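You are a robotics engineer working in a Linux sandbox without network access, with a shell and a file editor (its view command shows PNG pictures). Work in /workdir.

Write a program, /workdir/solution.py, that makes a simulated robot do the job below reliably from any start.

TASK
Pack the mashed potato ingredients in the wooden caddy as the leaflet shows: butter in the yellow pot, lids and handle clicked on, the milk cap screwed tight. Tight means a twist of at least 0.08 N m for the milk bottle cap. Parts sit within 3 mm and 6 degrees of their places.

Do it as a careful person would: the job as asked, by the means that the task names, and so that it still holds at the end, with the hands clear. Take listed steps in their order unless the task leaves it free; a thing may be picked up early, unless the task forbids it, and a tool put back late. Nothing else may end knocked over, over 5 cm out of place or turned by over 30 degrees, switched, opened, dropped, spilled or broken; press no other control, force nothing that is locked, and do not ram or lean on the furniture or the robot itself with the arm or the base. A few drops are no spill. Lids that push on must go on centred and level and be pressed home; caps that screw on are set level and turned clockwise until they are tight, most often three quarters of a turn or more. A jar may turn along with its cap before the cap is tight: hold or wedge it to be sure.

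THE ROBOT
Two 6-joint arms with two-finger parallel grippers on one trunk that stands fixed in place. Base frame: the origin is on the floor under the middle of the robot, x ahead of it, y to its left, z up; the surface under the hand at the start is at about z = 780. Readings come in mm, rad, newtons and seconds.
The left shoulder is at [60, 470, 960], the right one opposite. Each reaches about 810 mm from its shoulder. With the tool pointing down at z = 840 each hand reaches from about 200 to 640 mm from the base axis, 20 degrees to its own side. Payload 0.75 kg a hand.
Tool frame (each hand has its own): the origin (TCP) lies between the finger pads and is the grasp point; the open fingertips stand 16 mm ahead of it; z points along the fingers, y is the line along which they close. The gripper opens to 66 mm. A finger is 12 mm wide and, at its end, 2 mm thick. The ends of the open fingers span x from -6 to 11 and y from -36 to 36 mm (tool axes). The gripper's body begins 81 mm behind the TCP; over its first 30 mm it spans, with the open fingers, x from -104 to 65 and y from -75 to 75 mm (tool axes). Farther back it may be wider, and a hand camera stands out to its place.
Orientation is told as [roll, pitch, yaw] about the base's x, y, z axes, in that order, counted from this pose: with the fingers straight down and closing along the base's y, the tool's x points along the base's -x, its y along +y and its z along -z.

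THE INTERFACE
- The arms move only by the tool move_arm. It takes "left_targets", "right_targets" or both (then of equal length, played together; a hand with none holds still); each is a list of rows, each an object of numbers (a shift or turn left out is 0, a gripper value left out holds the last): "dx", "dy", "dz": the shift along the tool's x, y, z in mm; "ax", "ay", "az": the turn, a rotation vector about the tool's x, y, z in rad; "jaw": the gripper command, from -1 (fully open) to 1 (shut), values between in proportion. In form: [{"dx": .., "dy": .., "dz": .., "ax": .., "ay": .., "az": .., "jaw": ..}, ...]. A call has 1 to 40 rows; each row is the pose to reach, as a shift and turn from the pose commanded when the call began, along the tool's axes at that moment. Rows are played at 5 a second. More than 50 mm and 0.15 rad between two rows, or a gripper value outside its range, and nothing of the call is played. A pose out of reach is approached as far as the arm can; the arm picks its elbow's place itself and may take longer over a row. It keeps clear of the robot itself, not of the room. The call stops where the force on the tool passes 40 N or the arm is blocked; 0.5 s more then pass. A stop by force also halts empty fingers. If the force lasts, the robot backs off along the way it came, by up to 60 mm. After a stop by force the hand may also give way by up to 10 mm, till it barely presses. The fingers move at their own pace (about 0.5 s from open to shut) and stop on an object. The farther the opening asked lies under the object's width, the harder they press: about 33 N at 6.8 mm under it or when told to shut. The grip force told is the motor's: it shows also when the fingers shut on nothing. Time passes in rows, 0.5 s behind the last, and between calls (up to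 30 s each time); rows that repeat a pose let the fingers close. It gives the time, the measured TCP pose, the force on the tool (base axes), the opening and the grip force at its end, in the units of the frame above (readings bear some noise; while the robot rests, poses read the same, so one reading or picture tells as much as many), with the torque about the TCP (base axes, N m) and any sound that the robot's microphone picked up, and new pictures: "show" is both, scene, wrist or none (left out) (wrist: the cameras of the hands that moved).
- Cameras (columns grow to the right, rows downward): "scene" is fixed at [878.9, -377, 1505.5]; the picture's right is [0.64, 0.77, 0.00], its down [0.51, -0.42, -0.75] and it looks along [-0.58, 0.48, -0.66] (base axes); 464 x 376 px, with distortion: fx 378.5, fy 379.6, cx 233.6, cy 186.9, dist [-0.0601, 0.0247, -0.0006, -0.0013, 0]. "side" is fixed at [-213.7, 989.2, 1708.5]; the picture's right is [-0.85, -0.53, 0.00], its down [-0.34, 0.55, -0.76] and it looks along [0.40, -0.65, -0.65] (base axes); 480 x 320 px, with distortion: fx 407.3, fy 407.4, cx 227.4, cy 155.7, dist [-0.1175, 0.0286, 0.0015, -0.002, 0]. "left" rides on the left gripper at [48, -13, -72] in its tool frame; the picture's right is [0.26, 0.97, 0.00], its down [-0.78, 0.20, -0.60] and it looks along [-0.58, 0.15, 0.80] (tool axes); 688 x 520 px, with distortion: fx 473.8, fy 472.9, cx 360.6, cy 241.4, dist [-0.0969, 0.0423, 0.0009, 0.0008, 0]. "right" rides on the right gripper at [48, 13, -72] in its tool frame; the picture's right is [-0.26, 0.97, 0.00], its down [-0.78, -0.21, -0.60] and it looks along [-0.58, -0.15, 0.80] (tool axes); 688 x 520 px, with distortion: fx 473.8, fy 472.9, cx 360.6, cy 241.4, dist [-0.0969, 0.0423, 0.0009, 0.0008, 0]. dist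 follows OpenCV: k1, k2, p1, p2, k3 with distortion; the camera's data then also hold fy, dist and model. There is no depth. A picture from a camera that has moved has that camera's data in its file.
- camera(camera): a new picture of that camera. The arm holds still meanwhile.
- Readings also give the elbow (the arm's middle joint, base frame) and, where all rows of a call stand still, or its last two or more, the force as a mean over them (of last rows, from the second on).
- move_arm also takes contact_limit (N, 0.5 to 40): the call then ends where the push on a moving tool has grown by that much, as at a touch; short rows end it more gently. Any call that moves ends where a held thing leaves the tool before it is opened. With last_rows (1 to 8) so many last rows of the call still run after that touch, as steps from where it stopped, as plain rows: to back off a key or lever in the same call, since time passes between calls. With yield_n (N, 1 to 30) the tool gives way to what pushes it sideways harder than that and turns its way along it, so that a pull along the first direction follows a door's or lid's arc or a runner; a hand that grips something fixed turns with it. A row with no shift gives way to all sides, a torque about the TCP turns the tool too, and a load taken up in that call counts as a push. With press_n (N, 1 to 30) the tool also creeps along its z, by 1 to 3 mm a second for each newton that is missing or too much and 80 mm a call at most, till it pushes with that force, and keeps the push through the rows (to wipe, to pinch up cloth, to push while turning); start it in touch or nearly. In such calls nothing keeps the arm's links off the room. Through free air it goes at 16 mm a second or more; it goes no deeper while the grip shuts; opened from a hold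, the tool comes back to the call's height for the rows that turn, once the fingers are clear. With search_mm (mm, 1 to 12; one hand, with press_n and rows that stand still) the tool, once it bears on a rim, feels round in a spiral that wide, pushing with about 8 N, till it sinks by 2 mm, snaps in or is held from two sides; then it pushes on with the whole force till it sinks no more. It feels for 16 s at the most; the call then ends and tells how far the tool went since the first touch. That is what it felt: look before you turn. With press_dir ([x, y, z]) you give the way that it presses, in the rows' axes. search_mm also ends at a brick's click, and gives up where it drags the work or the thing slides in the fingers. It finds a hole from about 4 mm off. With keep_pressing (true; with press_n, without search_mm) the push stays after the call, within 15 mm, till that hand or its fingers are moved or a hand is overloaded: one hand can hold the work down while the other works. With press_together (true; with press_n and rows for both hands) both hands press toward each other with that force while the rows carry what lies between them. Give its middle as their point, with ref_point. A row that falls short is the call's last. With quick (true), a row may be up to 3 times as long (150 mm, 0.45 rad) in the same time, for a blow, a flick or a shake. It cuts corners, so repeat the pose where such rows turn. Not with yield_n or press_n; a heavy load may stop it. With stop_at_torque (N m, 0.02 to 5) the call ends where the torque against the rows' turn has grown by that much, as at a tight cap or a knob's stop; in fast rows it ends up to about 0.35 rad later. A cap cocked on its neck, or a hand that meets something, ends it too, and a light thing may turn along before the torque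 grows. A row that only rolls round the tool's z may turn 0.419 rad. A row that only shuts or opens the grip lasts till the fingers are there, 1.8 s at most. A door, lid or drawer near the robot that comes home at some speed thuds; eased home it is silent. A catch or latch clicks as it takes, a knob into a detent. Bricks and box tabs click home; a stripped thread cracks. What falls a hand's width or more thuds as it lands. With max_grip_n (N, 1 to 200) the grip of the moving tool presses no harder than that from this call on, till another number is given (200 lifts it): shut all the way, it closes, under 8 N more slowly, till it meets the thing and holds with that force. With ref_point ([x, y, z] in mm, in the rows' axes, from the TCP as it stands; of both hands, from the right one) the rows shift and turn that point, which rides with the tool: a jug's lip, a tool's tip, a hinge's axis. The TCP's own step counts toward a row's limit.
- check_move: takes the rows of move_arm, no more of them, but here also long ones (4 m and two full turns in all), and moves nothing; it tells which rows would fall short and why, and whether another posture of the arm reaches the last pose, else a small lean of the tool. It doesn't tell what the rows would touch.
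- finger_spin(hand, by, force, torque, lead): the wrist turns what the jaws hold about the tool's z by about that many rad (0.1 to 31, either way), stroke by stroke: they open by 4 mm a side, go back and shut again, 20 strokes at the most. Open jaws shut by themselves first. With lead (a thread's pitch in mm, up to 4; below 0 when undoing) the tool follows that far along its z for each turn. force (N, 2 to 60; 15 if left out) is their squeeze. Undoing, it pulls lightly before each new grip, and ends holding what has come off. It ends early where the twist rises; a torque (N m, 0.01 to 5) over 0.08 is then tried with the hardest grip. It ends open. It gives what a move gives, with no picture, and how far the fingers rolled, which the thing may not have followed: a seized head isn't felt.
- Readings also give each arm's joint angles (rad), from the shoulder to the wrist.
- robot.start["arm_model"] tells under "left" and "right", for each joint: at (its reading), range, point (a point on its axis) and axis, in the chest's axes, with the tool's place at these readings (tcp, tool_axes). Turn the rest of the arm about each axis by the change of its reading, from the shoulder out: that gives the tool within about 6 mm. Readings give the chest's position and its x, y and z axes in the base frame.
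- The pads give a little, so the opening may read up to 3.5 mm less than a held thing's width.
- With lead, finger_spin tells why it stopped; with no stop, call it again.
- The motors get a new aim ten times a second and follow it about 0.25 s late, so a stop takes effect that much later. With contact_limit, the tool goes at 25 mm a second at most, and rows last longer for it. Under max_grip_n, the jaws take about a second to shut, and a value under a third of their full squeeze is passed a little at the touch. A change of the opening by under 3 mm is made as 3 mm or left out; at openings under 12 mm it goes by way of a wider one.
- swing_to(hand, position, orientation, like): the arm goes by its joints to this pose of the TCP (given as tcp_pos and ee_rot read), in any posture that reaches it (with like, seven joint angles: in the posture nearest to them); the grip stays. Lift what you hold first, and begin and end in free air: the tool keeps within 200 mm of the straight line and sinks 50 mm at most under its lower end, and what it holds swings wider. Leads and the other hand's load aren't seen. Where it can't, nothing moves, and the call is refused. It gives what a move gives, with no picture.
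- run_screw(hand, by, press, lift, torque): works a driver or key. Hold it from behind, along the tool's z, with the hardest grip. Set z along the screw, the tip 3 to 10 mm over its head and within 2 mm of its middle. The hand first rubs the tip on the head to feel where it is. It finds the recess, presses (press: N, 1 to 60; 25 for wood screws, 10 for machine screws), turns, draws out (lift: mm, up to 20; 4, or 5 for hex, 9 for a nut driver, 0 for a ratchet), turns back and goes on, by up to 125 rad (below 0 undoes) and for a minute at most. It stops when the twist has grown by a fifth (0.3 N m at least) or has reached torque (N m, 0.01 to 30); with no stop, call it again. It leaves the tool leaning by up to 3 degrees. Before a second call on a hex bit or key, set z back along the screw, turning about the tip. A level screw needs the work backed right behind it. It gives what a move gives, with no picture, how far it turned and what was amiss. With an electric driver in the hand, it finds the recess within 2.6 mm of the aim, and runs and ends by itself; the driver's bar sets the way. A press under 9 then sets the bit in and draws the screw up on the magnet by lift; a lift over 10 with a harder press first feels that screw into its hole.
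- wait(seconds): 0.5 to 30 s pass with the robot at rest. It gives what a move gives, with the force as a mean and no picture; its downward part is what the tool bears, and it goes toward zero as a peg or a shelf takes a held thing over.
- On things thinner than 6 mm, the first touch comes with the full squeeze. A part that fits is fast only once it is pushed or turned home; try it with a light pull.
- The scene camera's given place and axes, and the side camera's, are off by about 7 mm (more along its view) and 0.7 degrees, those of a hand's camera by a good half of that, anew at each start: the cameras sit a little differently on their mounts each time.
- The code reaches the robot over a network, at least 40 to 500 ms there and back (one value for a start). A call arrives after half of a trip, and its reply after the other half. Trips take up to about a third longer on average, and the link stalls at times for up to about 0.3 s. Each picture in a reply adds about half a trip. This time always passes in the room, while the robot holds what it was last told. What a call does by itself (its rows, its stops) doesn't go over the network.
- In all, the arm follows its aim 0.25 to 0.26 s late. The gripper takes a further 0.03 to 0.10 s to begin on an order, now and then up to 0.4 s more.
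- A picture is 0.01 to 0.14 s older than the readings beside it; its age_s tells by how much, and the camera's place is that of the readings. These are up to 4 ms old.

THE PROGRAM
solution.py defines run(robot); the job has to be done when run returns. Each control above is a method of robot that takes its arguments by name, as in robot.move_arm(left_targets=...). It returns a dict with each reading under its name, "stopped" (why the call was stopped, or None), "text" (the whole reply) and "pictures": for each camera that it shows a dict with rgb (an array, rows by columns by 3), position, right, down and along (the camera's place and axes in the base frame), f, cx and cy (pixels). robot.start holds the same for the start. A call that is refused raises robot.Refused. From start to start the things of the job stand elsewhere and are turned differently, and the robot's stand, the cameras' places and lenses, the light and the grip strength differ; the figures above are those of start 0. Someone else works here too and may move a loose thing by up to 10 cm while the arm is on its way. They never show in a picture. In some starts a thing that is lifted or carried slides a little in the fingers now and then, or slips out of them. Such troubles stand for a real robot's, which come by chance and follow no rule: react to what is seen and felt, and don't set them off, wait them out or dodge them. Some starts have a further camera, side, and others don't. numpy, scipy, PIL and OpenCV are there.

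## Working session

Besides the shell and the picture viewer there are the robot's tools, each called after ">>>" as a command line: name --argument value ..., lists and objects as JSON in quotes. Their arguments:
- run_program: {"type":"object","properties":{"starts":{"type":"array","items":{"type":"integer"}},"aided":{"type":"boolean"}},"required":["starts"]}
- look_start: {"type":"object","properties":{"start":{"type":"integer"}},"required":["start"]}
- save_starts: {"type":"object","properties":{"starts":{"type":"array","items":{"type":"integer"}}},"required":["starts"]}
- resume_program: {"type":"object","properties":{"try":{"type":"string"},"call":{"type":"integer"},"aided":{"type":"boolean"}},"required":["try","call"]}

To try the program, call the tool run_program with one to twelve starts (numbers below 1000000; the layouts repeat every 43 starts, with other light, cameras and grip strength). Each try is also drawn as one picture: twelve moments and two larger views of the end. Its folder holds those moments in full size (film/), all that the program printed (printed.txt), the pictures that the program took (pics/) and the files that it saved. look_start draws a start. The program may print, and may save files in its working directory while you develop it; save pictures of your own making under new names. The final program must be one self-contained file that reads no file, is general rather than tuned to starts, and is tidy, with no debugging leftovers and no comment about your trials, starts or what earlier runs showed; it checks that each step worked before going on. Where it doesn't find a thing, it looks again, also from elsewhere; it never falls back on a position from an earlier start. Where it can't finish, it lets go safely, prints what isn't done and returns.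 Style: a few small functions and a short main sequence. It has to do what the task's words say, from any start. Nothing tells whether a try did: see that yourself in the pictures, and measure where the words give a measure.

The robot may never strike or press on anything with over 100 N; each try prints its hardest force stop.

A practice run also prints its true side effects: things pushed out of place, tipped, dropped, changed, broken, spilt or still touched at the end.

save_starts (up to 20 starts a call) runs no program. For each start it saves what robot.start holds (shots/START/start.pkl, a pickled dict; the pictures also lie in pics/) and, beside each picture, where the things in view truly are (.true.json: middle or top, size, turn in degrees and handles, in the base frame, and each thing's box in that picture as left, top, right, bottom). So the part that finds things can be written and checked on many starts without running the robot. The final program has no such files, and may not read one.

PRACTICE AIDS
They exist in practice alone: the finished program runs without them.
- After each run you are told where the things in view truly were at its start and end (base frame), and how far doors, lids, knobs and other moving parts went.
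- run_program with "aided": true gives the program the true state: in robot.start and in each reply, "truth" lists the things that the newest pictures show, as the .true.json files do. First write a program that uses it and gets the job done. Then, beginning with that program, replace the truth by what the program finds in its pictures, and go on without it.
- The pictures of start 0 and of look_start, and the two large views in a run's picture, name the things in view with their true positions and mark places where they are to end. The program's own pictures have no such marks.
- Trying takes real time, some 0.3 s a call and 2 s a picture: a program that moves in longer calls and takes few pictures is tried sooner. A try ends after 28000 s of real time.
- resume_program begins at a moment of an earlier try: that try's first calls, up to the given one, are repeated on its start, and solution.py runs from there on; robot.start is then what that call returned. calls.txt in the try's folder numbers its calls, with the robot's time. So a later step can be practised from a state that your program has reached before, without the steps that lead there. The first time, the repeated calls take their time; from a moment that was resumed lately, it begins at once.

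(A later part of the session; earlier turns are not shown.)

```bash
cd /workdir && cat src/a_geom.py src/b_model.py
```

```text
"""Packs the mash kit into its caddy, in the order of the leaflet.

All places are in the caddy's frame (mm): the origin lies under the caddy's middle on the board's top, x points away
from the robot, y to its left, z up. Each arm learns its own errors from pictures of the caddy and the board.
"""
from collections import namedtuple
from contextlib import suppress
from copy import copy
from functools import cached_property, lru_cache, partial
from itertools import chain, islice, product, takewhile
from operator import itemgetter

import cv2
import numpy as np
from scipy.spatial import ConvexHull
from scipy.spatial.transform import Rotation


# ---------------------------------------------------------------- poses

X, Y, Z = np.eye(3)
first = itemgetter(0)
DOWN = np.diag([-1.0, 1.0, -1.0])


def turn(vector):
    return cv2.Rodrigues(np.asarray(vector, float))[0]


def pose(place=(0, 0, 0), axes=np.eye(3)):
    T = np.eye(4)
    T[:3, :3], T[:3, 3] = axes, place
    return T


def inverse(T):
    return pose(-T[:3, :3].T @ T[:3, 3], T[:3, :3].T)


def apply(T, points):
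    return points @ T[:3, :3].T + T[:3, 3]


def from_twist(x):
    return pose(x[:3], turn(x[3:]))


def to_twist(T):
    return np.concatenate([T[:3, 3], Rotation.from_matrix(T[:3, :3]).as_rotvec()])


def shifted(T, by):
    return pose(T[:3, 3] + by, T[:3, :3])


def between(A, B, share):
    return A @ from_twist(to_twist(inverse(A) @ B) * share)


def strides(A, B, length, angle):
    """How many steps of at most that length and angle lie between two poses."""
    move = to_twist(inverse(A) @ B)
    return max(np.linalg.norm(move[:3]) / length, np.linalg.norm(move[3:]) / angle)


def spins(T, step):
    """The poses that T takes as it turns round its own z in such steps."""
    return T @ np.array([pose(axes=turn(spin * Z)) for spin in np.arange(0, 6.28, step)])


def levelled(T, height):
    """The upright pose nearest to T at that height."""
    return pose([*T[:2, 3], height], turn(np.arctan2(T[1, 0] - T[0, 1], T[0, 0] + T[1, 1]) * Z))


def unit(v):
    return v / (np.linalg.norm(v, axis=-1, keepdims=True) + 1e-12)


def angle_between(a, b):
    return np.arccos(np.clip(unit(a) @ unit(b), -1, 1))


def spread(*deviations):
    return np.diag(np.square(deviations))


def in_outer_frame(T, covariance):
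    """A twist's covariance in the frame T, told in the frame that T is given in."""
    R = T[:3, :3]
    A = np.block([[R, np.cross(T[:3, 3], R.T).T], [np.zeros((3, 3)), R]])
    return A @ covariance @ A.T


def slopes(function, x, steps):
    """The Jacobian of a pose-valued function, as twists in the outer frame."""
    back = inverse(function(x))
    return np.array([to_twist(function(x + d) @ back) / step for d, step in zip(np.diag(steps), steps)]).T


# ---------------------------------------------------------------- shapes

class Solid:
    """A convex body, for hiding and for collisions."""

    def __init__(self, corners):
        self.corners = np.array(corners, float)
        hull = ConvexHull(self.corners)
        self.planes = hull.equations[np.unique(hull.equations.round(4), axis=0, return_index=True)[1]]
        self.facets = self.corners[hull.simplices]

    def moved(self, T):
        solid = copy(self)
        solid.corners, solid.facets, solid.planes = apply(T, self.corners), apply(T, self.facets), self.planes @ inverse(T)
        return solid

    def dots(self, gap):
        """Points on the surface, about that far apart."""
        found = [self.corners]
        for facet in self.facets:
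            n = int(np.linalg.norm(facet - np.roll(facet, 1, axis=0), axis=1).max() / gap) + 1
            found.append(np.array([(i, j, n - i - j) for i in range(n + 1) for j in range(n + 1 - i)]) @ facet / n)
        found = np.vstack(found)
        return found[np.unique(np.round(found / gap), axis=0, return_index=True)[1]]

    def distance(self, points):
        return (points @ self.planes[:, :3].T + self.planes[:, 3]).max(-1)

    def hides(self, eye, points, grown):
        a = self.planes[:, :3] @ eye + self.planes[:, 3] - grown
        b = points @ self.planes[:, :3].T + self.planes[:, 3] - grown
        t = a / (a - b + 1e-12)
        enter = np.where((a > 0) & (b < 0), t, 0).max(1)
        leave = np.where((a < 0) & (b > 0), t, 1).min(1)
        return (enter < leave) & ~((a > 0) & (b > 0)).any(1)


class Shape:
    """Solids, edge samples (point, direction) and the cones whose outlines show as edges."""

    def __init__(self, solids=(), lines=(), cones=()):
        self.solids, self.lines, self.cones = list(solids), list(lines), list(cones)

    def __add__(self, other):
        return Shape(self.solids + other.solids, self.lines + other.lines, self.cones + other.cones)

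    def moved(self, T):
        return Shape([solid.moved(T) for solid in self.solids],
                     [np.c_[apply(T, rows[:, :3]), rows[:, 3:] @ T[:3, :3].T] for rows in self.lines],
                     [(T @ own, *sizes) for own, *sizes in self.cones])

    def edges(self, eye):
        found = list(self.lines)
        for T, r0, z0, r1, z1 in self.cones:
            x, y, z = apply(inverse(T), eye)
            cosine = (r0 + (r1 - r0) / (z1 - z0) * (z - z0)) / max(np.hypot(x, y), 1e-6)
            for side in (1, -1) if abs(cosine) < 1 else ():
                angle = np.arctan2(y, x) + side * np.arccos(cosine)
                out = np.array([np.cos(angle), np.sin(angle), 0])
                found.append(line(apply(T, r0 * out + z0 * Z), apply(T, r1 * out + z1 * Z), 3))
        return np.vstack(found)

    def hides(self, eye, points, grown=-0.4):
        hidden = np.zeros(len(points), bool)
        for solid in self.solids:
            hidden |= solid.hides(eye, points, grown)
        return hidden

    def clearance(self, points, enough):
        """The least distance to the points, or `enough` if it is more."""
        for solid in self.solids:
            near = ((points > solid.corners.min(0) - enough) & (points < solid.corners.max(0) + enough)).all(1)
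            enough = solid.distance(points[near]).min(initial=enough)
        return enough

    def dots(self, gap):
        return np.vstack([solid.dots(gap) for solid in self.solids])


def clearance(points, bodies, enough=15.0):
    """The least distance between points and (shape, pose) pairs, or `enough` if it is more."""
    for shape, T in bodies:
        own = apply(T, np.vstack([solid.corners for solid in shape.solids]))
        near = ((points > own.min(0) - enough) & (points < own.max(0) + enough)).all(1)
        if near.any():
            enough = shape.clearance(apply(inverse(T), points[near]), enough)
    return enough


def line(a, b, gap):
    a, b = np.array(a, float), np.array(b, float)
    n = max(int(np.linalg.norm(b - a) / gap), 1)
    return np.c_[a + np.outer((np.arange(n) + 0.5) / n, b - a), np.tile(unit(b - a), (n, 1))]


def circle(radius, z, n, T=np.eye(4)):
    angle = np.arange(n) * 2 * np.pi / n
    out = np.c_[np.cos(angle), np.sin(angle), np.zeros(n)]
    return np.c_[apply(T, radius * out + z * Z), np.cross(Z, out) @ T[:3, :3].T]


def corners(xs, ys, zs):
    return np.array([[x, y, z] for x in xs for y in ys for z in zs], float)


def frame(xs, ys, z, gap):
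    ring = corners(xs, ys, [z])[[0, 1, 3, 2]]
    return [line(a, b, gap) for a, b in zip(ring, np.roll(ring, 1, axis=0))]


def block(xs, ys, zs):
    return Shape([Solid(corners(xs, ys, zs))])


def box(xs, ys, zs, gap=3):
    uprights = [line(c, [c[0], c[1], zs[1]], gap) for c in corners(xs, ys, zs[:1])]
    return block(xs, ys, zs) + Shape(lines=frame(xs, ys, zs[0], gap) + frame(xs, ys, zs[1], gap) + uprights)


def prism(outline, ys):
    """A solid from an outline of (x, z) pairs."""
    return Shape([Solid([[x, y, z] for x, z in outline for y in ys])])


def turned(profile, rims, T=np.eye(4)):
    """A body of revolution from (radius, height) pairs; rims are the circles that show as edges."""
    shape = Shape(lines=[circle(r, z, int(10 + 1.4 * r), T) for r, z in rims])
    for (r0, z0), (r1, z1) in zip(profile, profile[1:]):
        if z1 > z0:
            ends = np.vstack([circle(r0, z0, 16, T), circle(r1, z1, 16, T)])[:, :3]
            shape += Shape([Solid(ends)], cones=[(T, r0, z0, r1, z1)])
    return shape


def rod(a, b, radius, rimmed):
    """A cylinder between two points of the plane y = 0."""
    x, _, z = np.subtract(b, a)
    profile = [(radius, 0), (radius, np.hypot(x, z))]
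    return turned(profile, profile * rimmed, pose(a, turn(np.arctan2(x, z) * Y)))


# ---------------------------------------------------------------- the kit and the gripper

BOARD_X, BOARD_Y, TABLE = (-115.2, 175.2), (-420, 420), -12
WALL_TOP, FLOOR, SOCKET_Y, POST_X = 32.8, 6, 125.4, 145
DIVIDER_XS, DIVIDER_Y = (142.5, 97.5, 52.5), -280
OPEN, PAD, TIP = 66.0, np.array([3.6, 0, 10]), np.array([3.6, 0, 16])


def caddy_shape():
    outer, inner = ((-79.2, 79.2), (-116.3, 116.3)), ((-71.3, 71.3), (-108.4, 108.4))
    shape = Shape(lines=frame(*outer, WALL_TOP, 5) + frame(*inner, WALL_TOP, 6) + frame(*outer, 0.4, 7))
    shape.lines += [line(c, c + WALL_TOP * Z, 5) for c in corners(*outer, [0])]
    shape.lines += [circle(15.9, 15, 20, pose([-36.5, y, 0])) for y in (-57, -91.3)]
    shape += block(*outer, (0, FLOOR))
    for side in (1, -1):
        shape += block((side * inner[0][1], side * outer[0][1]), outer[1], (0, WALL_TOP))
        shape += block(outer[0], (side * inner[1][1], side * outer[1][1]), (0, WALL_TOP))
        shape += turned([(9.6, 0), (9.6, 33.2)], [(9.6, 33.2)], pose([0, side * SOCKET_Y, 0]))
    return shape


def board_shape():
    shape = block(BOARD_X, BOARD_Y, (TABLE, -1.9)) + Shape(lines=frame(BOARD_X, BOARD_Y, -1.9, 8))
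    for side in (1, -1):
        shape += turned([(10.9, 0), (10.9, 27)], [(10.9, 27), (10.9, 0.3)], pose([POST_X, side * SOCKET_Y, 0]))
    return shape


def room_shape():
    """What else the hands must keep clear of: the tops, the dividers' holders and the things behind the board."""
    shape = block(BOARD_X, BOARD_Y, (TABLE, 0)) + block((-900, 900), (-900, 900), (-200, TABLE))
    for x, y in product(DIVIDER_XS, (-55, 55)):
        shape += block((x - 10, x + 10), (DIVIDER_Y + y - 8, DIVIDER_Y + y + 8), (0, 13))
    shape += prism([(190, TABLE), (350, 250), (500, 250), (500, TABLE)], (10, 450))
    return shape + block((235, 600), (-430, 10), (TABLE, 150)) + block((205, 600), (-750, -425), (TABLE, 120))


@lru_cache(maxsize=None)
def finger_shape(gap):
    """Both fingers in the tool's frame."""
    blade = [[8.5, 0, 15.9], [-1.2, 0, 15.9], [8.5, 2.2, 15.9], [-1.2, 2.2, 15.9], [-23.4, 6.1, -45],
             [17, 19.4, -25], [17, 4, -25], [-30, 8, -64], [21, 35, -64], [-30, 35, -64]]
    knuckle = [[x, y, z] for y in (4, 24) for x, z in ((16, -33), (22, -40), (25, -50), (24, -80), (-30, -80))]
    shape = Shape()
    for side in (1, -1):
        own = [(np.array(points) + gap / 2 * Y) * [1, side, 1] for points in (blade, knuckle)]
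        outline = [line(own[0][a], own[0][b], 2) for a, b in ((1, 4), (2, 5), (0, 1))]
        shape += Shape([Solid(points) for points in own], outline)
    return shape


@lru_cache(maxsize=None)
def finger_dots(gap):
    return finger_shape(gap).dots(6)


PALM = (block((-35, 35), (-80, 80), (-116, -77)) + block((42, 74), (-28, 28), (-96, -61))
        + prism([(-119, -116), (-106, -88), (-35, -106), (-35, -140), (-66, -148)], (-29, 29))
        + block((-40, 40), (-40, 40), (-225, -116)))
FOREARM = block((-45, 45), (-45, 45), (-330, 0))
PALM_DOTS, FOREARM_DOTS = PALM.dots(13), FOREARM.dots(30)
CADDY, BOARD, ROOM = caddy_shape(), board_shape(), room_shape()
SCENE = CADDY + BOARD
POT_WALL = sum((block((21.6, 25), (-6.7, 6.7), (0, 55.8)).moved(T) for T in spins(np.eye(4), np.pi / 6)), Shape())


class Part:
    """A loose thing. Its frame has the origin in the middle of its foot; pose is None while it is not found."""

    squeeze, seat, spin_steps, depth, opening = 200, None, (np.pi / 12, np.pi / 12), 38, 7
    leans = [(0, np.eye(4))]  # how the closing fingers may turn it, with a cost for each
    swing = np.zeros((6, 6))  # how it may turn in the fingers beyond what all parts do
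    strays = [pose(by) for by in corners((-12, 0, 12), (-12, 0, 12), [0])]  # where to look if it is not quite in its place

    def __init__(self, name, kind, shape, side, place, hold):
        self.name, self.kind, self.shape, self.side, self.place = name, kind, shape, side, place
        self.hold, self.width = hold
        self.pose, self.packed, self.missed, self.dots = None, False, [], shape.dots(6)
        self.height = self.dots[:, 2].max()

    @property
    def goal(self):
        return self.seat.pose @ self.place

    @property
    def body(self):
        return self.shape, self.pose

    def rest_doubt(self, T, sideways):
        """How far the resting part's pose may lie from a guess."""
        if T[2, 2] > 0.995:
            return spread(sideways, sideways, 0.6, 0.006, 0.006, 0.3)
        return spread(sideways, sideways, sideways, 0.1, 0.1, 0.01)

    def credit(self, view, T):
        """How far, from 0 to 1, edges that put the part at T are to be believed."""
        return 1

    def seated(self, T):
        """Whether the part at T would rest on or in its seat."""
        miss = (T - self.goal)[:3, 3]
        return np.hypot(*miss[:2]) < 20 and miss[2] < 8

    def lose(self, place):
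        """Notes that the part is no longer at the place where it was last known to be."""
        self.missed.append(place[:3, 3])
        self.pose, self.packed = None, False

    def grips(self):
        """Pairs of a cost and a pose of the tool in the part's frame."""
        return [(0, grip_pose(self.hold * Z, 0, tilt)) for tilt in TILTS]


class Round(Part):
    """A turned part; paint gives colours by stretches of its profile, as (radius, height, radius, height, colour)."""

    def __init__(self, name, kind, colour, side, place, seat=None, squeeze=200):
        profile, rims, paint, hold = ROUND_KINDS[kind]
        self.depth = {"lid": 10, "cap": 12, "top": 8}.get(kind, 38)
        super().__init__(name, kind, turned(profile, rims), side, pose(place), (hold, 2 * profile[0][0]))
        self.profile, self.rims, self.colour, self.seat, self.squeeze = profile, rims, colour, seat, squeeze
        self.paint = [(*stretch[:4], stretch[4] or colour) for stretch in paint]


class Cube(Round):
    """The butter: sought like a round part, fitted and gripped by its faces."""

    spin_steps, opening = (np.pi / 2, np.pi / 12), 3
    leans = [(3 * abs(spin), pose(axes=turn(spin * Z))) for spin in (0, 0.2, -0.2, 0.4, -0.4)]

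    def __init__(self, name, seat):
        super().__init__(name, "cube", "butter", 1, (0, 0, 16), seat, squeeze=4)
        self.shape, self.width = box((-12.2, 12.2), (-12.2, 12.2), (0.3, 24.7)), 25


class Divider(Part):
    """A slotted plate that runs along its own x; it starts in its holder."""

    spin_steps = np.pi, np.pi
    leans = [(16 * lean, pose(8 * Z, turn(-lean * X)) @ pose(-8 * Z)) for lean in (0, 0.06, 0.11, 0.15, 0.19)]
    strays = [pose([x, y, 0], turn(yaw * Z)) for x, y, yaw in corners((-7, 7), (-12, 0, 12), (-0.1, 0, 0.1))]

    def __init__(self, name, half, slots, start_x, place):
        ends = [-half] + [slot + side * 3.25 for slot in slots for side in (-1, 1)] + [half]
        bridge, shape = (0.2, 19) if slots[0] else (19, 37.8), Shape()
        for k, xs in enumerate(zip(ends, ends[1:])):
            shape += box(xs, (-2.5, 2.5), bridge if k % 2 else (0.2, 37.8), 4)
        super().__init__(name, "divider", shape, -1, place, (29, 5))
        self.half, self.slots, self.depth = half, slots, 26 if slots[0] else 38
        self.pose = pose([start_x, DIVIDER_Y, 0], turn(np.pi / 2 * Z))

    def rest_doubt(self, T, sideways):
        return spread(sideways, sideways, 1, 0.01, 0.005, 0.02)

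    def credit(self, view, T):
        points = apply(T, corners(np.linspace(8 - self.half, self.half - 8, 14), [0], (22, 32)))
        wood = view.sample(view.likeness("wood"), apply(inverse(view.pose), points[view.sees(points, [])]))
        return (wood.sum() > 0.3 * len(wood)) * 0.85 ** sum(abs(apply(inverse(T), place)[1]) < 4 for place in self.missed)

    def grips(self):
        spots = [x for x in range(-80, 81, 10) if abs(x) < self.half - 15 and min(abs(x - np.array(self.slots))) > 12]
        return [((x / 60) ** 2, grip_pose([x, 0, self.hold], 0, tilt)) for x in spots for tilt in TILTS]


class Handle(Part):
    """The bow of steel tube; it runs along its own x and starts in its posts."""

    spin_steps, swing = (np.pi, np.pi), in_outer_frame(pose(140 * Z), spread(0, 0, 0, 0.03, 0, 0))
    strays = [pose(axes=turn(lean * X)) for lean in (-0.06, 0.06)]

    def __init__(self):
        bend = [(SOCKET_Y - 22 + 22 * np.cos(angle), 0, 118 + 22 * np.sin(angle)) for angle in np.linspace(0, np.pi / 2, 4)]
        bow = np.array([(SOCKET_Y, 0, 2), *bend, (50, 0, 140)])
        shape = rod((-47, 0, 140), (47, 0, 140), 9.4, True)
        for side, (a, b) in product((1, -1), zip(bow, bow[1:])):
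            shape += rod(a * [side, 1, 1], b * [side, 1, 1], 3.8, False)
        across = turn(np.pi / 2 * Z)
        super().__init__("handle", "handle", shape, -1, pose([0, 0, 8], across), (140, 19.4))
        self.pose, self.depth, self.half = pose([POST_X, 0, 0], across), 23, SOCKET_Y

    def rest_doubt(self, T, sideways):
        return spread(sideways, sideways / 2, 1, 0.03, 0.01, 0.01)

    def grips(self):
        return [(0, grip_pose(self.hold * Z, roll, tilt) @ pose(5 * Z)) for tilt in TILTS[::2] for roll in TILTS[::2]]


TILTS = np.radians(np.arange(-70, 71, 5))
ROUND_KINDS = {
    "pot": ([(25, 0), (25, 54), (23.5, 55.8)], [(24.8, 0.5), (25, 28.1), (25, 44.6), (25.1, 54.1), (21.6, 55.8)],
            [(25, 3, 25, 25, "white"), (25, 31, 25, 42, None), (25, 33, 25, 40, None), (25, 47, 25, 53, "white")], 44),
    "lid": ([(27.9, 0), (27.9, 11.2)], [(27.9, 0), (27.8, 11.2)], [(28, 3, 28, 9, None), (24, 12, 8, 12, None)], 8),
    "cube": ([(14, 0), (14, 25)], [(14, 0), (14, 25)], [(13, 5, 13, 20, None), (9, 25, 3, 25, None)], 25),
    "bottle": ([(24.2, 0), (24.2, 60), (21.6, 67.5), (19, 72), (12.8, 76), (12.8, 91)],
               [(24.2, 2.1), (24.2, 32.7), (24.2, 55.4), (12.7, 91)],
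               [(24, 6, 24, 28, "white"), (24, 36, 24, 52, None), (23, 62, 16, 74, "white"), (9, 91, 3, 91, "white")], 50),
    "cap": ([(17.4, 0), (17.4, 13.7)], [(17, 0), (17.4, 13.7)], [(17, 3, 17, 11, None), (14, 14, 4, 14, None)], 9),
    "shaker": ([(14, 0), (14, 56.3), (11.6, 56.3), (11.6, 61), (9.8, 63.2)], [(14, 1.1), (14, 56.3), (9.7, 63.2)],
               [(14, 5, 14, 25, None), (14, 30, 14, 52, None), (8, 63, 3, 63, None)], 45),
    "top": ([(14.3, 0), (14.3, 11), (12.2, 13.2)], [(14.3, 0.5), (14.3, 11), (11.8, 13.2)], [(11, 13, 4, 13, None)], 8),
}


def grip_pose(point, roll, tilt):
    """The tool's pose with its pads on a point, closing along y; a tilt above zero lowers the camera's side."""
    return pose(point, turn(roll * X) @ turn(-tilt * Y) @ DOWN) @ pose(-PAD)


def kit():
    """The caddy, then the parts in the order of the leaflet."""
    caddy = Part("caddy", "caddy", CADDY, 0, None, (0, 0))
    caddy.pose, caddy.packed = np.eye(4), True
    dividers = [Divider("long divider", 108, [-37, 37], DIVIDER_XS[0], pose([0, 0, FLOOR], turn(np.pi / 2 * Z))),
                Divider("left short divider", 71, [0], DIVIDER_XS[2], pose([0, 37, FLOOR])),
                Divider("right short divider", 71, [0], DIVIDER_XS[1], pose([0, -37, FLOOR]))]
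    cells = {"yellow": (37, 0), "green": (-37, 0), "blue": (37, 74), "purple": (-37, 74)}
    pots = {colour: Round(colour + " pot", "pot", colour, 1, (*cell, FLOOR), squeeze=13) for colour, cell in cells.items()}
    lids = [Round(colour + " lid", "lid", colour, 1, (0, 0, 48), pot) for colour, pot in pots.items()]
    bottle = Round("milk bottle", "bottle", "red", -1, (37, -74, FLOOR), squeeze=13)
    shakers = [Round("salt", "shaker", "white", -1, (-36.7, -57, FLOOR)),
               Round("pepper", "shaker", "dark", -1, (-36.7, -91.2, FLOOR))]
    tops = [Round(shaker.name + " top", "top", "steel", -1, (0, 0, 56.3), shaker) for shaker in shakers]
    parts = [*dividers, *pots.values(), Cube("butter", pots["yellow"]), *lids, bottle,
             Round("milk cap", "cap", "red", -1, (0, 0, 80), bottle), *shakers, *tops, Handle()]
    for part in parts:
        part.seat = part.seat or caddy
    return [caddy, *parts]
```

```bash
cd /workdir && cat src/c_view.py src/d_arm.py
```

```text
# ---------------------------------------------------------------- pictures

WOOD = np.array([0.16, -0.33, 5.1])
COLOURS = {  # log(red / green), log(blue / green) and log(green), less those of the board: middle and spread
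    "green": ((-0.72, -0.36, -0.3), (0.22, 0.16, 0.8)), "blue": ((-0.66, 0.74, -0.5), (0.2, 0.2, 0.8)),
    "purple": ((0.2, 0.86, -0.8), (0.13, 0.2, 0.8)), "yellow": ((0.05, -1.15, 0), (0.12, 0.42, 0.8)),
    "red": ((0.88, 0.02, -1), (0.22, 0.16, 0.8)), "white": ((-0.12, 0.25, 0.15), (0.08, 0.14, 0.5)),
    "dark": ((-0.1, 0.25, -1.1), (0.1, 0.14, 0.4)), "butter": ((-0.1, -0.13, 0.3), (0.055, 0.13, 0.3)),
    "steel": ((-0.14, 0.3, -0.4), (0.09, 0.14, 0.8)), "wood": ((0, -0.04, -0.1), (0.12, 0.17, 0.8)),
    "shaded butter": ((-0.05, -0.18, -0.5), (0.1, 0.14, 1)),
}


class View:
    """One picture of a hand's camera, with the camera's pose and the fingers that stand in front of it."""

    def __init__(self, picture, mount, gap):
        self.rgb = picture["rgb"]
        self.size = np.array(self.rgb.shape[1::-1])
        self.focal = np.array([picture["f"], picture.get("fy", picture["f"])])
        self.centre = np.array([picture["cx"], picture["cy"]])
        self.lens = np.array(picture.get("dist", np.zeros(5)))
        self.pose, self.mount, self.gap = np.eye(4), mount, gap
        self.fingers = finger_shape(gap)
        self.covers, self.wood, self.mask, self.maps = [], WOOD, 1, {}
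        logs = np.log(cv2.GaussianBlur(self.rgb.astype(np.float32), (0, 0), 0.7) + 30)
        grey = logs.mean(2, keepdims=True)
        self.layers = np.dstack([0.6 * grey, 2 * (logs - grey)])
        logs = np.log(cv2.pyrDown(self.rgb.astype(np.float32)) + 8)
        self.tints = np.dstack([logs[..., ::2] - logs[..., 1:2], logs[..., 1]])

    def pixels(self, points):
        """Where points in the camera's frame fall in the picture."""
        x = points[..., :2] / np.maximum(points[..., 2:], 1e-3)
        r2 = np.minimum((x * x).sum(-1, keepdims=True), 4)
        k1, k2, p1, p2 = self.lens[:4]
        skew = 2 * (x[..., :1] * p2 + x[..., 1:] * p1)
        return (x * (1 + k1 * r2 + k2 * r2 * r2 + skew) + r2 * [p2, p1]) * self.focal + self.centre

    def frames(self, points):
        uv = self.pixels(points)
        return (points[..., 2] > 15) & ((uv > 4) & (uv < self.size - 5)).all(-1)

    def sees(self, points, bodies):
        """Which points lie in the picture, hidden neither by the fingers nor by the (shape, pose) pairs."""
        seen = self.frames(apply(inverse(self.pose), points))
        for shape, T, grown in [(self.fingers, self.pose @ inverse(self.mount), 0.7)] + [(*b, -0.4) for b in bodies]:
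            back = inverse(T)
            seen[seen] = ~shape.hides(apply(back, self.pose[:3, 3]), apply(back, points[seen]), grown)
        return seen

    def shown(self, shape, T, bodies):
        """The edge samples of a shape that are to be seen."""
        edges = shape.edges(apply(inverse(T), self.pose[:3, 3]))
        return edges[self.sees(apply(T, edges[:, :3]), [(shape, T), *bodies])]

    def cells(self, points):
        """Rows and columns, in the maps of half size, of points in the camera's frame."""
        uv = np.clip(self.pixels(points) / 2 + 0.5, 0, self.size / 2 - 1).astype(int)
        return uv[..., 1], uv[..., 0]

    def sample(self, layer, points):
        return layer[self.cells(points)] * self.frames(points)

    def clear(self, bodies=()):
        """A map of half size: 0 where the fingers or the (shape, pose) pairs are, else 1."""
        mask = np.ones(self.tints.shape[:2], np.uint8)
        for shape, T in [(self.fingers, self.pose @ inverse(self.mount)), *bodies]:
            for solid in shape.solids:
                points = apply(inverse(self.pose) @ T, solid.dots(15) if shape is self.fingers else solid.corners)
                points = points[points[:, 2] > np.maximum(np.hypot(*points[:, :2].T) / 2, 5)]
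                if len(points) > 2:
                    cv2.fillConvexPoly(mask, cv2.convexHull((self.pixels(points) / 2).astype(np.int32)), 0)
        return cv2.erode(mask, np.ones((3, 3), np.uint8))

    @cached_property
    def edge_maps(self):
        """Maps of half size that tell, for eight directions, whether an edge that runs that way is near."""
        dx, dy = (cv2.Sobel(self.layers, -1, k, 1 - k, scale=0.25) for k in (1, 0))
        whole, maps = np.linalg.norm(np.dstack([dx, dy]), axis=2), []
        for angle in np.arange(8) * np.pi / 8:
            slope = np.linalg.norm(dy * np.float32(np.cos(angle)) - dx * np.float32(np.sin(angle)), axis=2)
            strong = np.clip(slope / 0.06 - 0.25, 0, 1) * (slope > 0.9 * whole)
            maps.append(cv2.pyrDown(cv2.dilate(cv2.blur(strong, (2, 2)), np.ones((5, 5), np.uint8))))
        return np.array(maps)

    def evidence(self, colour, points, tangents):
        """How much the picture has of a colour, or of an "edge" along the tangents, at points; and which it shows."""
        cells = self.cells(points)
        seen = self.frames(points) * self.mask[cells]
        if colour == "edge":
            along = tangents[..., :2] * points[..., 2:] - points[..., :2] * tangents[..., 2:]
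            ways = np.round(np.arctan2(along[..., 1], along[..., 0]) * 8 / np.pi).astype(int) % 8
            return self.edge_maps[(ways, *cells)], seen
        return self.likeness(colour)[cells], seen

    def likeness(self, colour):
        """A map of half size that tells, from 0 to 1, where the picture has that colour."""
        if colour not in self.maps:
            middle, width = COLOURS[colour]
            self.maps[colour] = np.exp(-0.5 * (((self.tints - self.wood - middle) / width) ** 2).sum(2))
        return self.maps[colour]

    def balance(self, bodies):
        """Takes the board's colour as the measure for all others, if enough of it shows."""
        spots = corners(range(-105, 170, 15), [y for y in range(-410, 411, 15) if abs(y) > 140], [0])
        spots = spots[self.sees(spots, bodies)]
        tints = self.tints[self.cells(apply(inverse(self.pose), spots))]
        tints = tints[(np.abs(tints - WOOD) < (0.2, 0.22, 0.7)).all(1)]
        if len(tints) > 40:
            self.wood = np.median(tints, axis=0)

    def outline(self, T, edges):
        """Pixels and normals of edge samples whose frame is T, seen from the camera."""
        points = apply(T, edges[:, :3])
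        uv = self.pixels(points)
        along = unit(self.pixels(points + 0.1 * edges[:, 3:] @ T[:3, :3].T) - uv)
        return uv, along[:, ::-1] * [1, -1]

    def steps(self, uv, normals, reach):
        """The five strongest steps of colour along each normal: their offsets and strengths."""
        offsets = np.arange(-reach - 2, reach + 3)
        profile = 0
        for aside in range(-2, 3):
            at = (uv[:, None] + offsets[:, None] * normals[:, None] + aside * normals[:, None, ::-1] * [1, -1])
            profile += cv2.remap(self.layers, at.astype(np.float32), None, cv2.INTER_LINEAR,
                                 borderMode=cv2.BORDER_REPLICATE) / 5
        slope = np.linalg.norm(profile[:, 2:] - profile[:, :-2], axis=2)
        a, b, c = slope[:, :-2], slope[:, 1:-1], slope[:, 2:]
        peaks = np.where((b >= a) & (b > c), b, 0)
        exact = offsets[2:-2] + np.clip(0.5 * (a - c) / np.minimum(a - 2 * b + c, -1e-6), -0.5, 0.5)
        best = np.argsort(-peaks, axis=1)[:, :5]
        return np.take_along_axis(exact, best, 1), np.take_along_axis(peaks, best, 1)


class Match:
    """The edges of a shape that one view shows, with the steps of colour near them."""

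    def __init__(self, view, shape, T, bodies, width, hidden=True):
        edges = view.shown(shape, T, bodies) if hidden else np.vstack(shape.lines)
        edges = edges[view.frames(apply(inverse(view.pose) @ T, edges[:, :3]))]
        self.view, self.points = view, edges[:, :3]
        if len(edges):
            self.uv, self.normals = view.outline(inverse(view.pose) @ T, edges)
            self.offsets, self.strengths = view.steps(self.uv, self.normals, int(2 + 1.8 * width))

    def misses(self, T):
        """The Jacobian for a twist in the shape's frame, and the ways (pixels) to the steps with their weights."""
        own = inverse(self.view.pose) @ T
        points = apply(own, self.points)
        uv = self.view.pixels(points)
        gradient = np.stack([((self.view.pixels(points + 0.01 * axis) - uv) * self.normals).sum(1) * 100
                             for axis in own[:3, :3].T], axis=1)
        misses = self.offsets - ((uv - self.uv) * self.normals).sum(1, keepdims=True)
        return np.c_[gradient, np.cross(self.points, gradient)], misses, np.minimum(self.strengths / 0.1, 1) ** 2


def descend(J, misses, weights, twists, middle, prior, width):
    """One step of a robust fit from each twist: the new twists, the old ones' merits and what the edges tell."""
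    misses = misses - (twists @ J.T)[..., None]
    merits = weights * np.exp(-0.5 * (misses / width) ** 2)
    misses, merits = np.take_along_axis(misses, merits.argmax(2)[..., None], 2)[..., 0], merits.max(2)
    weighted = J.T * (merits / (width ** 2 + 2 * misses ** 2))[:, None]
    pull = weighted @ misses[..., None] + prior @ (middle - twists)[..., None]
    return twists + np.linalg.solve(weighted @ J + prior, pull)[..., 0], merits.mean(1), weighted @ J


class Fit:
    """The pose near a guess at which a shape's edges best lie on those of the views; widths are in pixels."""

    def __init__(self, shape, guess, doubt, views, bodies=(), widths=(4, 2, 1), start=None, hidden=True, tries=0):
        self.pose, prior = guess if start is None else start, np.linalg.inv(doubt)
        self.count, self.quality, self.knowledge = 0, 0.0, np.zeros((6, 6))
        for k, width in enumerate(widths):
            matches = [Match(view, shape, self.pose, list(bodies) + view.covers, width, hidden) for view in views]
            matches = [match for match in matches if len(match.points)]
            if not matches:
                break
            rows = list(map(np.concatenate, zip(*(match.misses(self.pose) for match in matches))))
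            twists, narrowing = np.zeros((1, 6)), [width] * 4
            if tries and k == 0:
                twists = np.random.default_rng(0).multivariate_normal(twists[0], doubt, tries)
                narrowing = np.geomspace(max(width / 3, 2), widths[-1], 8)
            for near in narrowing:
                twists, merits, told = descend(*rows, twists, to_twist(inverse(self.pose) @ guess), prior, near)
            best = np.argmax(merits - 0.003 * ((twists @ prior) * twists).sum(1))
            self.pose = self.pose @ from_twist(twists[best])
            self.count, self.quality, self.knowledge = len(rows[0]), merits[best], told[best]
        self.doubt = np.linalg.inv(self.knowledge + prior)


class Search(Fit):
    """A fit from many starts, up to nearly twice that many mm off the guess."""

    def __init__(self, shape, guess, doubt, views, bodies, reach=6):
        scale = views[0].focal[0] / np.linalg.norm((guess - views[0].pose)[:3, 3])
        widths = np.maximum(scale * np.array([reach, 1.5, 0.9, 0.55]), 1)
        super().__init__(shape, guess, doubt, views, bodies, widths, tries=3 * reach ** 2)
        self.found = self.quality > 0.5 and self.count > 15


# ---------------------------------------------------------------- the arms

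CADDY_GUESS = np.array([420.0, 0, 792])
STIFFNESS, SAG = np.array([350, 190, 450, 50, 120, 20]), 5.5e-5
ERROR_SIZES = np.array([40, 40, 8, 0.012, 0.012, 0.08, 0.04, 0.04, 0.06, 0.06, 0.07, 1, 1, 1.5, 0.004, 0.004])
VIEW_NOISE = spread(0.4, 0.4, 0.5, 0.0015, 0.0015, 0.001)


class Trouble(Exception):
    """A step did not work out."""


def jaw(gap):
    return {} if gap is None else {"jaw": float(np.clip(1 - 2 * gap / OPEN, -1, 1))}


def slack(q):
    """How far (rad) each motor's aim has to lead before friction lets its joint follow."""
    return np.array([2, 14 + 9 * np.sin(q[1]), 6, 2.5, 3, 4]) / 1000


class Arm:
    """An arm in terms of its read joint angles, and the errors that lead from these to its true pose."""

    def __init__(self, robot, hand):
        self.robot, self.hand, self.side = robot, hand, 1 if hand == "left" else -1
        model = robot.start["arm_model"][hand]
        points = np.array(model["point"] + [model["tcp"]])[[1, 3, 5, 7]]
        self.shoulder = points[0] + robot.start["chest position"]
        self.lengths = np.linalg.norm(np.diff(points, axis=0), axis=1)
        self.base, self.errors, self.error_doubt = pose(self.shoulder - CADDY_GUESS), np.zeros(16), spread(*ERROR_SIZES)
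        self.sightings, self.lag, self.held, self.grasp = [], np.zeros(6), None, np.eye(4)
        self.joints, self.other, self.heard = None, None, ""
        self.home = self.solve(pose([200, 0, 150], DOWN))
        self.read(robot.start)
        picture = robot.start["pictures"][hand]
        axes = Rotation.from_matrix(np.array([picture[key] for key in ("right", "down", "along")]).T).as_matrix()
        self.mount = inverse(self.tool) @ pose(picture["position"] - CADDY_GUESS, axes)
        self.view = View(picture, self.mount, self.gap)

    def read(self, reply):
        axes = Rotation.from_euler("xyz", reply[self.hand + "_ee_rot"]).as_matrix() @ DOWN
        joints = self.solve(pose(reply[self.hand + "_tcp_pos"] - self.shoulder, axes))
        if self.joints is not None:
            self.lag = self.lag - (joints - self.joints)
        self.joints, self.gap, self.reply = joints, reply[self.hand + "_finger_gap"], reply
        self.heard += reply.get("heard") or ""

    def call(self, rows, **options):
        try:
            reply = self.robot.move_arm(**{self.hand + "_targets": rows}, **options)
        except self.robot.Refused as refusal:
            raise Trouble(refusal) from None
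        self.read(reply)
        self.other.read(reply)
        return reply

    # kinematics

    def chain(self, q):
        """The tool's pose from the shoulder, for joint angles counted from the arm standing straight up."""
        swivel = turn(q[0] * Z)
        upper, fore = swivel @ turn(q[1] * Y), swivel @ turn((q[1] + q[2]) * Y)
        tool = fore @ turn(q[3] * Z) @ turn(q[4] * Y) @ turn(q[5] * Z)
        return pose(self.lengths @ [upper[:, 2], fore[:, 2], tool[:, 2]], tool)

    def solve(self, T):
        a, b, c = self.lengths
        wrist = T[:3, 3] - c * T[:3, 2]
        elbow = np.arccos(np.clip((wrist @ wrist - a * a - b * b) / (2 * a * b), -1, 1))
        swivel = np.arctan2(wrist[1], wrist[0])
        lean = np.arctan2(np.hypot(*wrist[:2]), wrist[2]) - np.arctan2(b * np.sin(elbow), a + b * np.cos(elbow))
        R = (turn(swivel * Z) @ turn((lean + elbow) * Y)).T @ T[:3, :3]
        return np.array([swivel, lean, elbow, np.arctan2(R[1, 2], R[0, 2]), np.arccos(np.clip(R[2, 2], -1, 1)),
                         np.arctan2(R[2, 1], -R[2, 0])])

    def true(self, q, errors=None):
        e = self.errors if errors is None else errors
        return self.base @ pose(e[:3], turn([e[3], e[4], 0])) @ self.chain(q + e[5:11]) @ from_twist([*e[11:], 0])

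    def angles(self, T):
        """The readings at which the tool truly is at T."""
        e = self.errors
        root = self.base @ pose(e[:3], turn([e[3], e[4], 0]))
        return self.solve(inverse(root) @ T @ inverse(from_twist([*e[11:], 0]))) - e[5:11]

    @property
    def tool(self):
        return self.true(self.joints)

    def forearm(self, q):
        wrist = self.true(q) @ pose(-self.lengths[2] * Z)
        return wrist @ pose(axes=(turn(q[3] * Z) @ turn(q[4] * Y) @ turn(q[5] * Z)).T)

    @property
    def bodies(self):
        return [(PALM + finger_shape(round(self.gap)), self.tool), (FOREARM, self.forearm(self.joints))]

    def dots(self, q):
        """Points on the forearm, the hand and what it holds."""
        own = [PALM_DOTS, finger_dots(round(self.gap))] + ([apply(self.grasp, self.held.dots)] if self.held else [])
        return np.vstack([apply(self.true(q), np.vstack(own)), apply(self.forearm(q), FOREARM_DOTS)])

    def room(self, q):
        """How far (rad) a posture lies inside the joints' ranges and away from the stretched arm and wrist."""
        elbow = min(q[2], q[2] + self.errors[7])
        return min(elbow - 0.3, 2.8 - q[2], 1.38 - q[1], 2.2 - abs(q[0]), 1.5 - abs(q[3]), q[4] - 0.3,
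                   2.15 - q[4], 2.95 - abs(q[5]))

    # calibration

    def learn(self, camera, knowledge):
        """Takes in where the camera truly is and fits the arm's errors to all such sightings."""
        weight = knowledge @ np.linalg.inv(np.eye(6) + in_outer_frame(camera, VIEW_NOISE) @ knowledge)
        self.sightings.append((self.joints, inverse(camera @ inverse(self.mount)), weight))
        for _ in range(3 if len(self.sightings) < 5 else 1):
            normal = np.diag(ERROR_SIZES ** -2.0)
            pull = -normal @ self.errors
            for q, back, weight in self.sightings:
                J = slopes(lambda e: self.true(q, e), self.errors, ERROR_SIZES / 1000)
                miss = to_twist(self.true(q) @ back)
                weighted = J.T @ weight / (1 + (len(self.sightings) > 4) * (miss @ weight @ miss) / 30)
                normal, pull = normal + weighted @ J, pull - weighted @ miss
            self.errors, self.error_doubt = self.errors + np.linalg.solve(normal, pull), np.linalg.inv(normal)

    def camera_doubt(self):
        J = slopes(lambda e: self.true(self.joints, e), self.errors, ERROR_SIZES / 1000)
        return J @ self.error_doubt @ J.T + in_outer_frame(self.tool @ self.mount, VIEW_NOISE)

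    def snap(self):
        view = View(self.call([{}], show="wrist")["pictures"][self.hand], self.mount, self.gap)
        view.pose, view.wood, self.view = self.tool @ self.mount, self.view.wood, view
        return view

    # motion

    def aims(self, path, force=np.zeros(3)):
        """The motors' aims for a path: each joint leads by its friction's slack and by its give under a rising force."""
        last, way, aims = self.joints, np.zeros(6), []
        for k, q in enumerate(path):
            pads = np.array([apply(self.true(q + change), PAD) for change in np.eye(7, 6) / 1000])
            q = q + (pads[:6] - pads[6]) @ force * min(k / 4, 1) / STIFFNESS
            way, last = np.clip(way + (q - last) / (slack(q) if force.any() else 0.001), -1, 1), q
            aims.append(q + way * slack(q))
        return aims

    def command(self, q):
        """The pose to ask for, given that the shoulder sags the more the farther the arm reaches."""
        return self.chain(q - np.eye(6)[1] * SAG * np.hypot(*self.chain(q)[:2, 3]))

    def drive(self, aims, gap=None):
        """Leads the motors' aim through these postures, in steps that the robot accepts."""
        last, twists = self.command(self.joints + self.lag), []
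        back = inverse(last)
        for T in map(self.command, aims):
            n = int(strides(last, T, 48, 0.14)) + 1
            twists += [to_twist(back @ between(last, T, (k + 1) / n)).tolist() for k in range(n)]
            last = T
        self.lag = aims[-1] - self.joints
        reply = self.call([dict(zip(("dx", "dy", "dz", "ax", "ay", "az"), twist), **jaw(gap)) for twist in twists])
        if reply["stopped"]:
            self.lag = np.zeros(6)
            raise Trouble(f"the {self.hand} hand was stopped: {reply['stopped']}")
        return reply

    def play(self, path, gap=None):
        """Plays postures as rows; the joints end in the middle of their slack, and a small miss is learnt as an offset."""
        aims, play, small = self.aims(path), slack(path[-1]), 0.002 + 0.04 * np.abs(path[-1] - self.joints).max()
        self.drive(aims + [aims[-1], aims[-1], path[-1]], gap)
        led = np.abs(aims[-1] - path[-1]) > 0.9 * play
        self.lag = np.clip(self.lag - led * np.clip(self.lag, -small, small), -play, play)

    def follow(self, path, gap=None):
        for k in range(0, len(path), 24):
            self.play(path[k:k + 24], gap)

    def bear(self, path, force):
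        """Follows a path while pushing with a force, and lets up; gives the twist about the tool's z at the path's end."""
        reply = self.drive(self.aims([path[0]] * 4 + path, np.array(force)))
        self.drive([path[-1]] * 2)
        return -self.chain(self.joints)[:3, 2] @ reply[self.hand + "_torque"]

    def press(self, forces):
        """Presses straight down with one force after another; tells whether the last part gripped has snapped home."""
        for force in takewhile(lambda force: "snap" not in self.heard, forces):
            self.bear([self.joints] * 3, -force * Z)
            print('    press', force, self.heard)  # dev
        return "snap" in self.heard

    def arc(self, start, goal, pace=1.0):
        """A smooth way through joint space."""
        poses = [self.chain(start + share * (goal - start)) for share in np.linspace(0, 1, 9)]
        worst = max(strides(A, B, 36, 0.11) for A, B in zip(poses, poses[1:]))
        t = np.linspace(0, 1, int(8 * 1.3 * worst / pace) + 3)[1:]
        eased = t - 0.3 * np.sin(2 * np.pi * t) / (2 * np.pi)
        return [start + share * (goal - start) for share in eased]

    def straight(self, T, step):
        """A straight way for the tool, in rows of so many mm."""
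        n = int(strides(self.tool, T, step, step / 300)) + 1
        return [self.angles(between(self.tool, T, (k + 1) / n)) for k in range(n)]

    def reach(self, T, step=6, gap=None):
        self.follow(self.straight(T, step), gap)

    def trim(self, T, tolerance, lever=30, tries=5):
        """Corrects the tool's pose till it is that near to T sideways, a lever's length from the tool too."""
        for _ in range(tries):
            miss = to_twist(inverse(pose(T[:3, 3])) @ self.tool @ inverse(pose(axes=T[:3, :3])))
            if np.hypot(*miss[:2]) + lever * abs(miss[5]) < tolerance and abs(miss[2]) < 2:
                return
            self.play([self.angles(shifted(T, np.clip(miss[2], -1.5, 1.5) * Z))])

    def set_jaws(self, gap, **options):
        self.call([jaw(gap)] * 3, **options)
```

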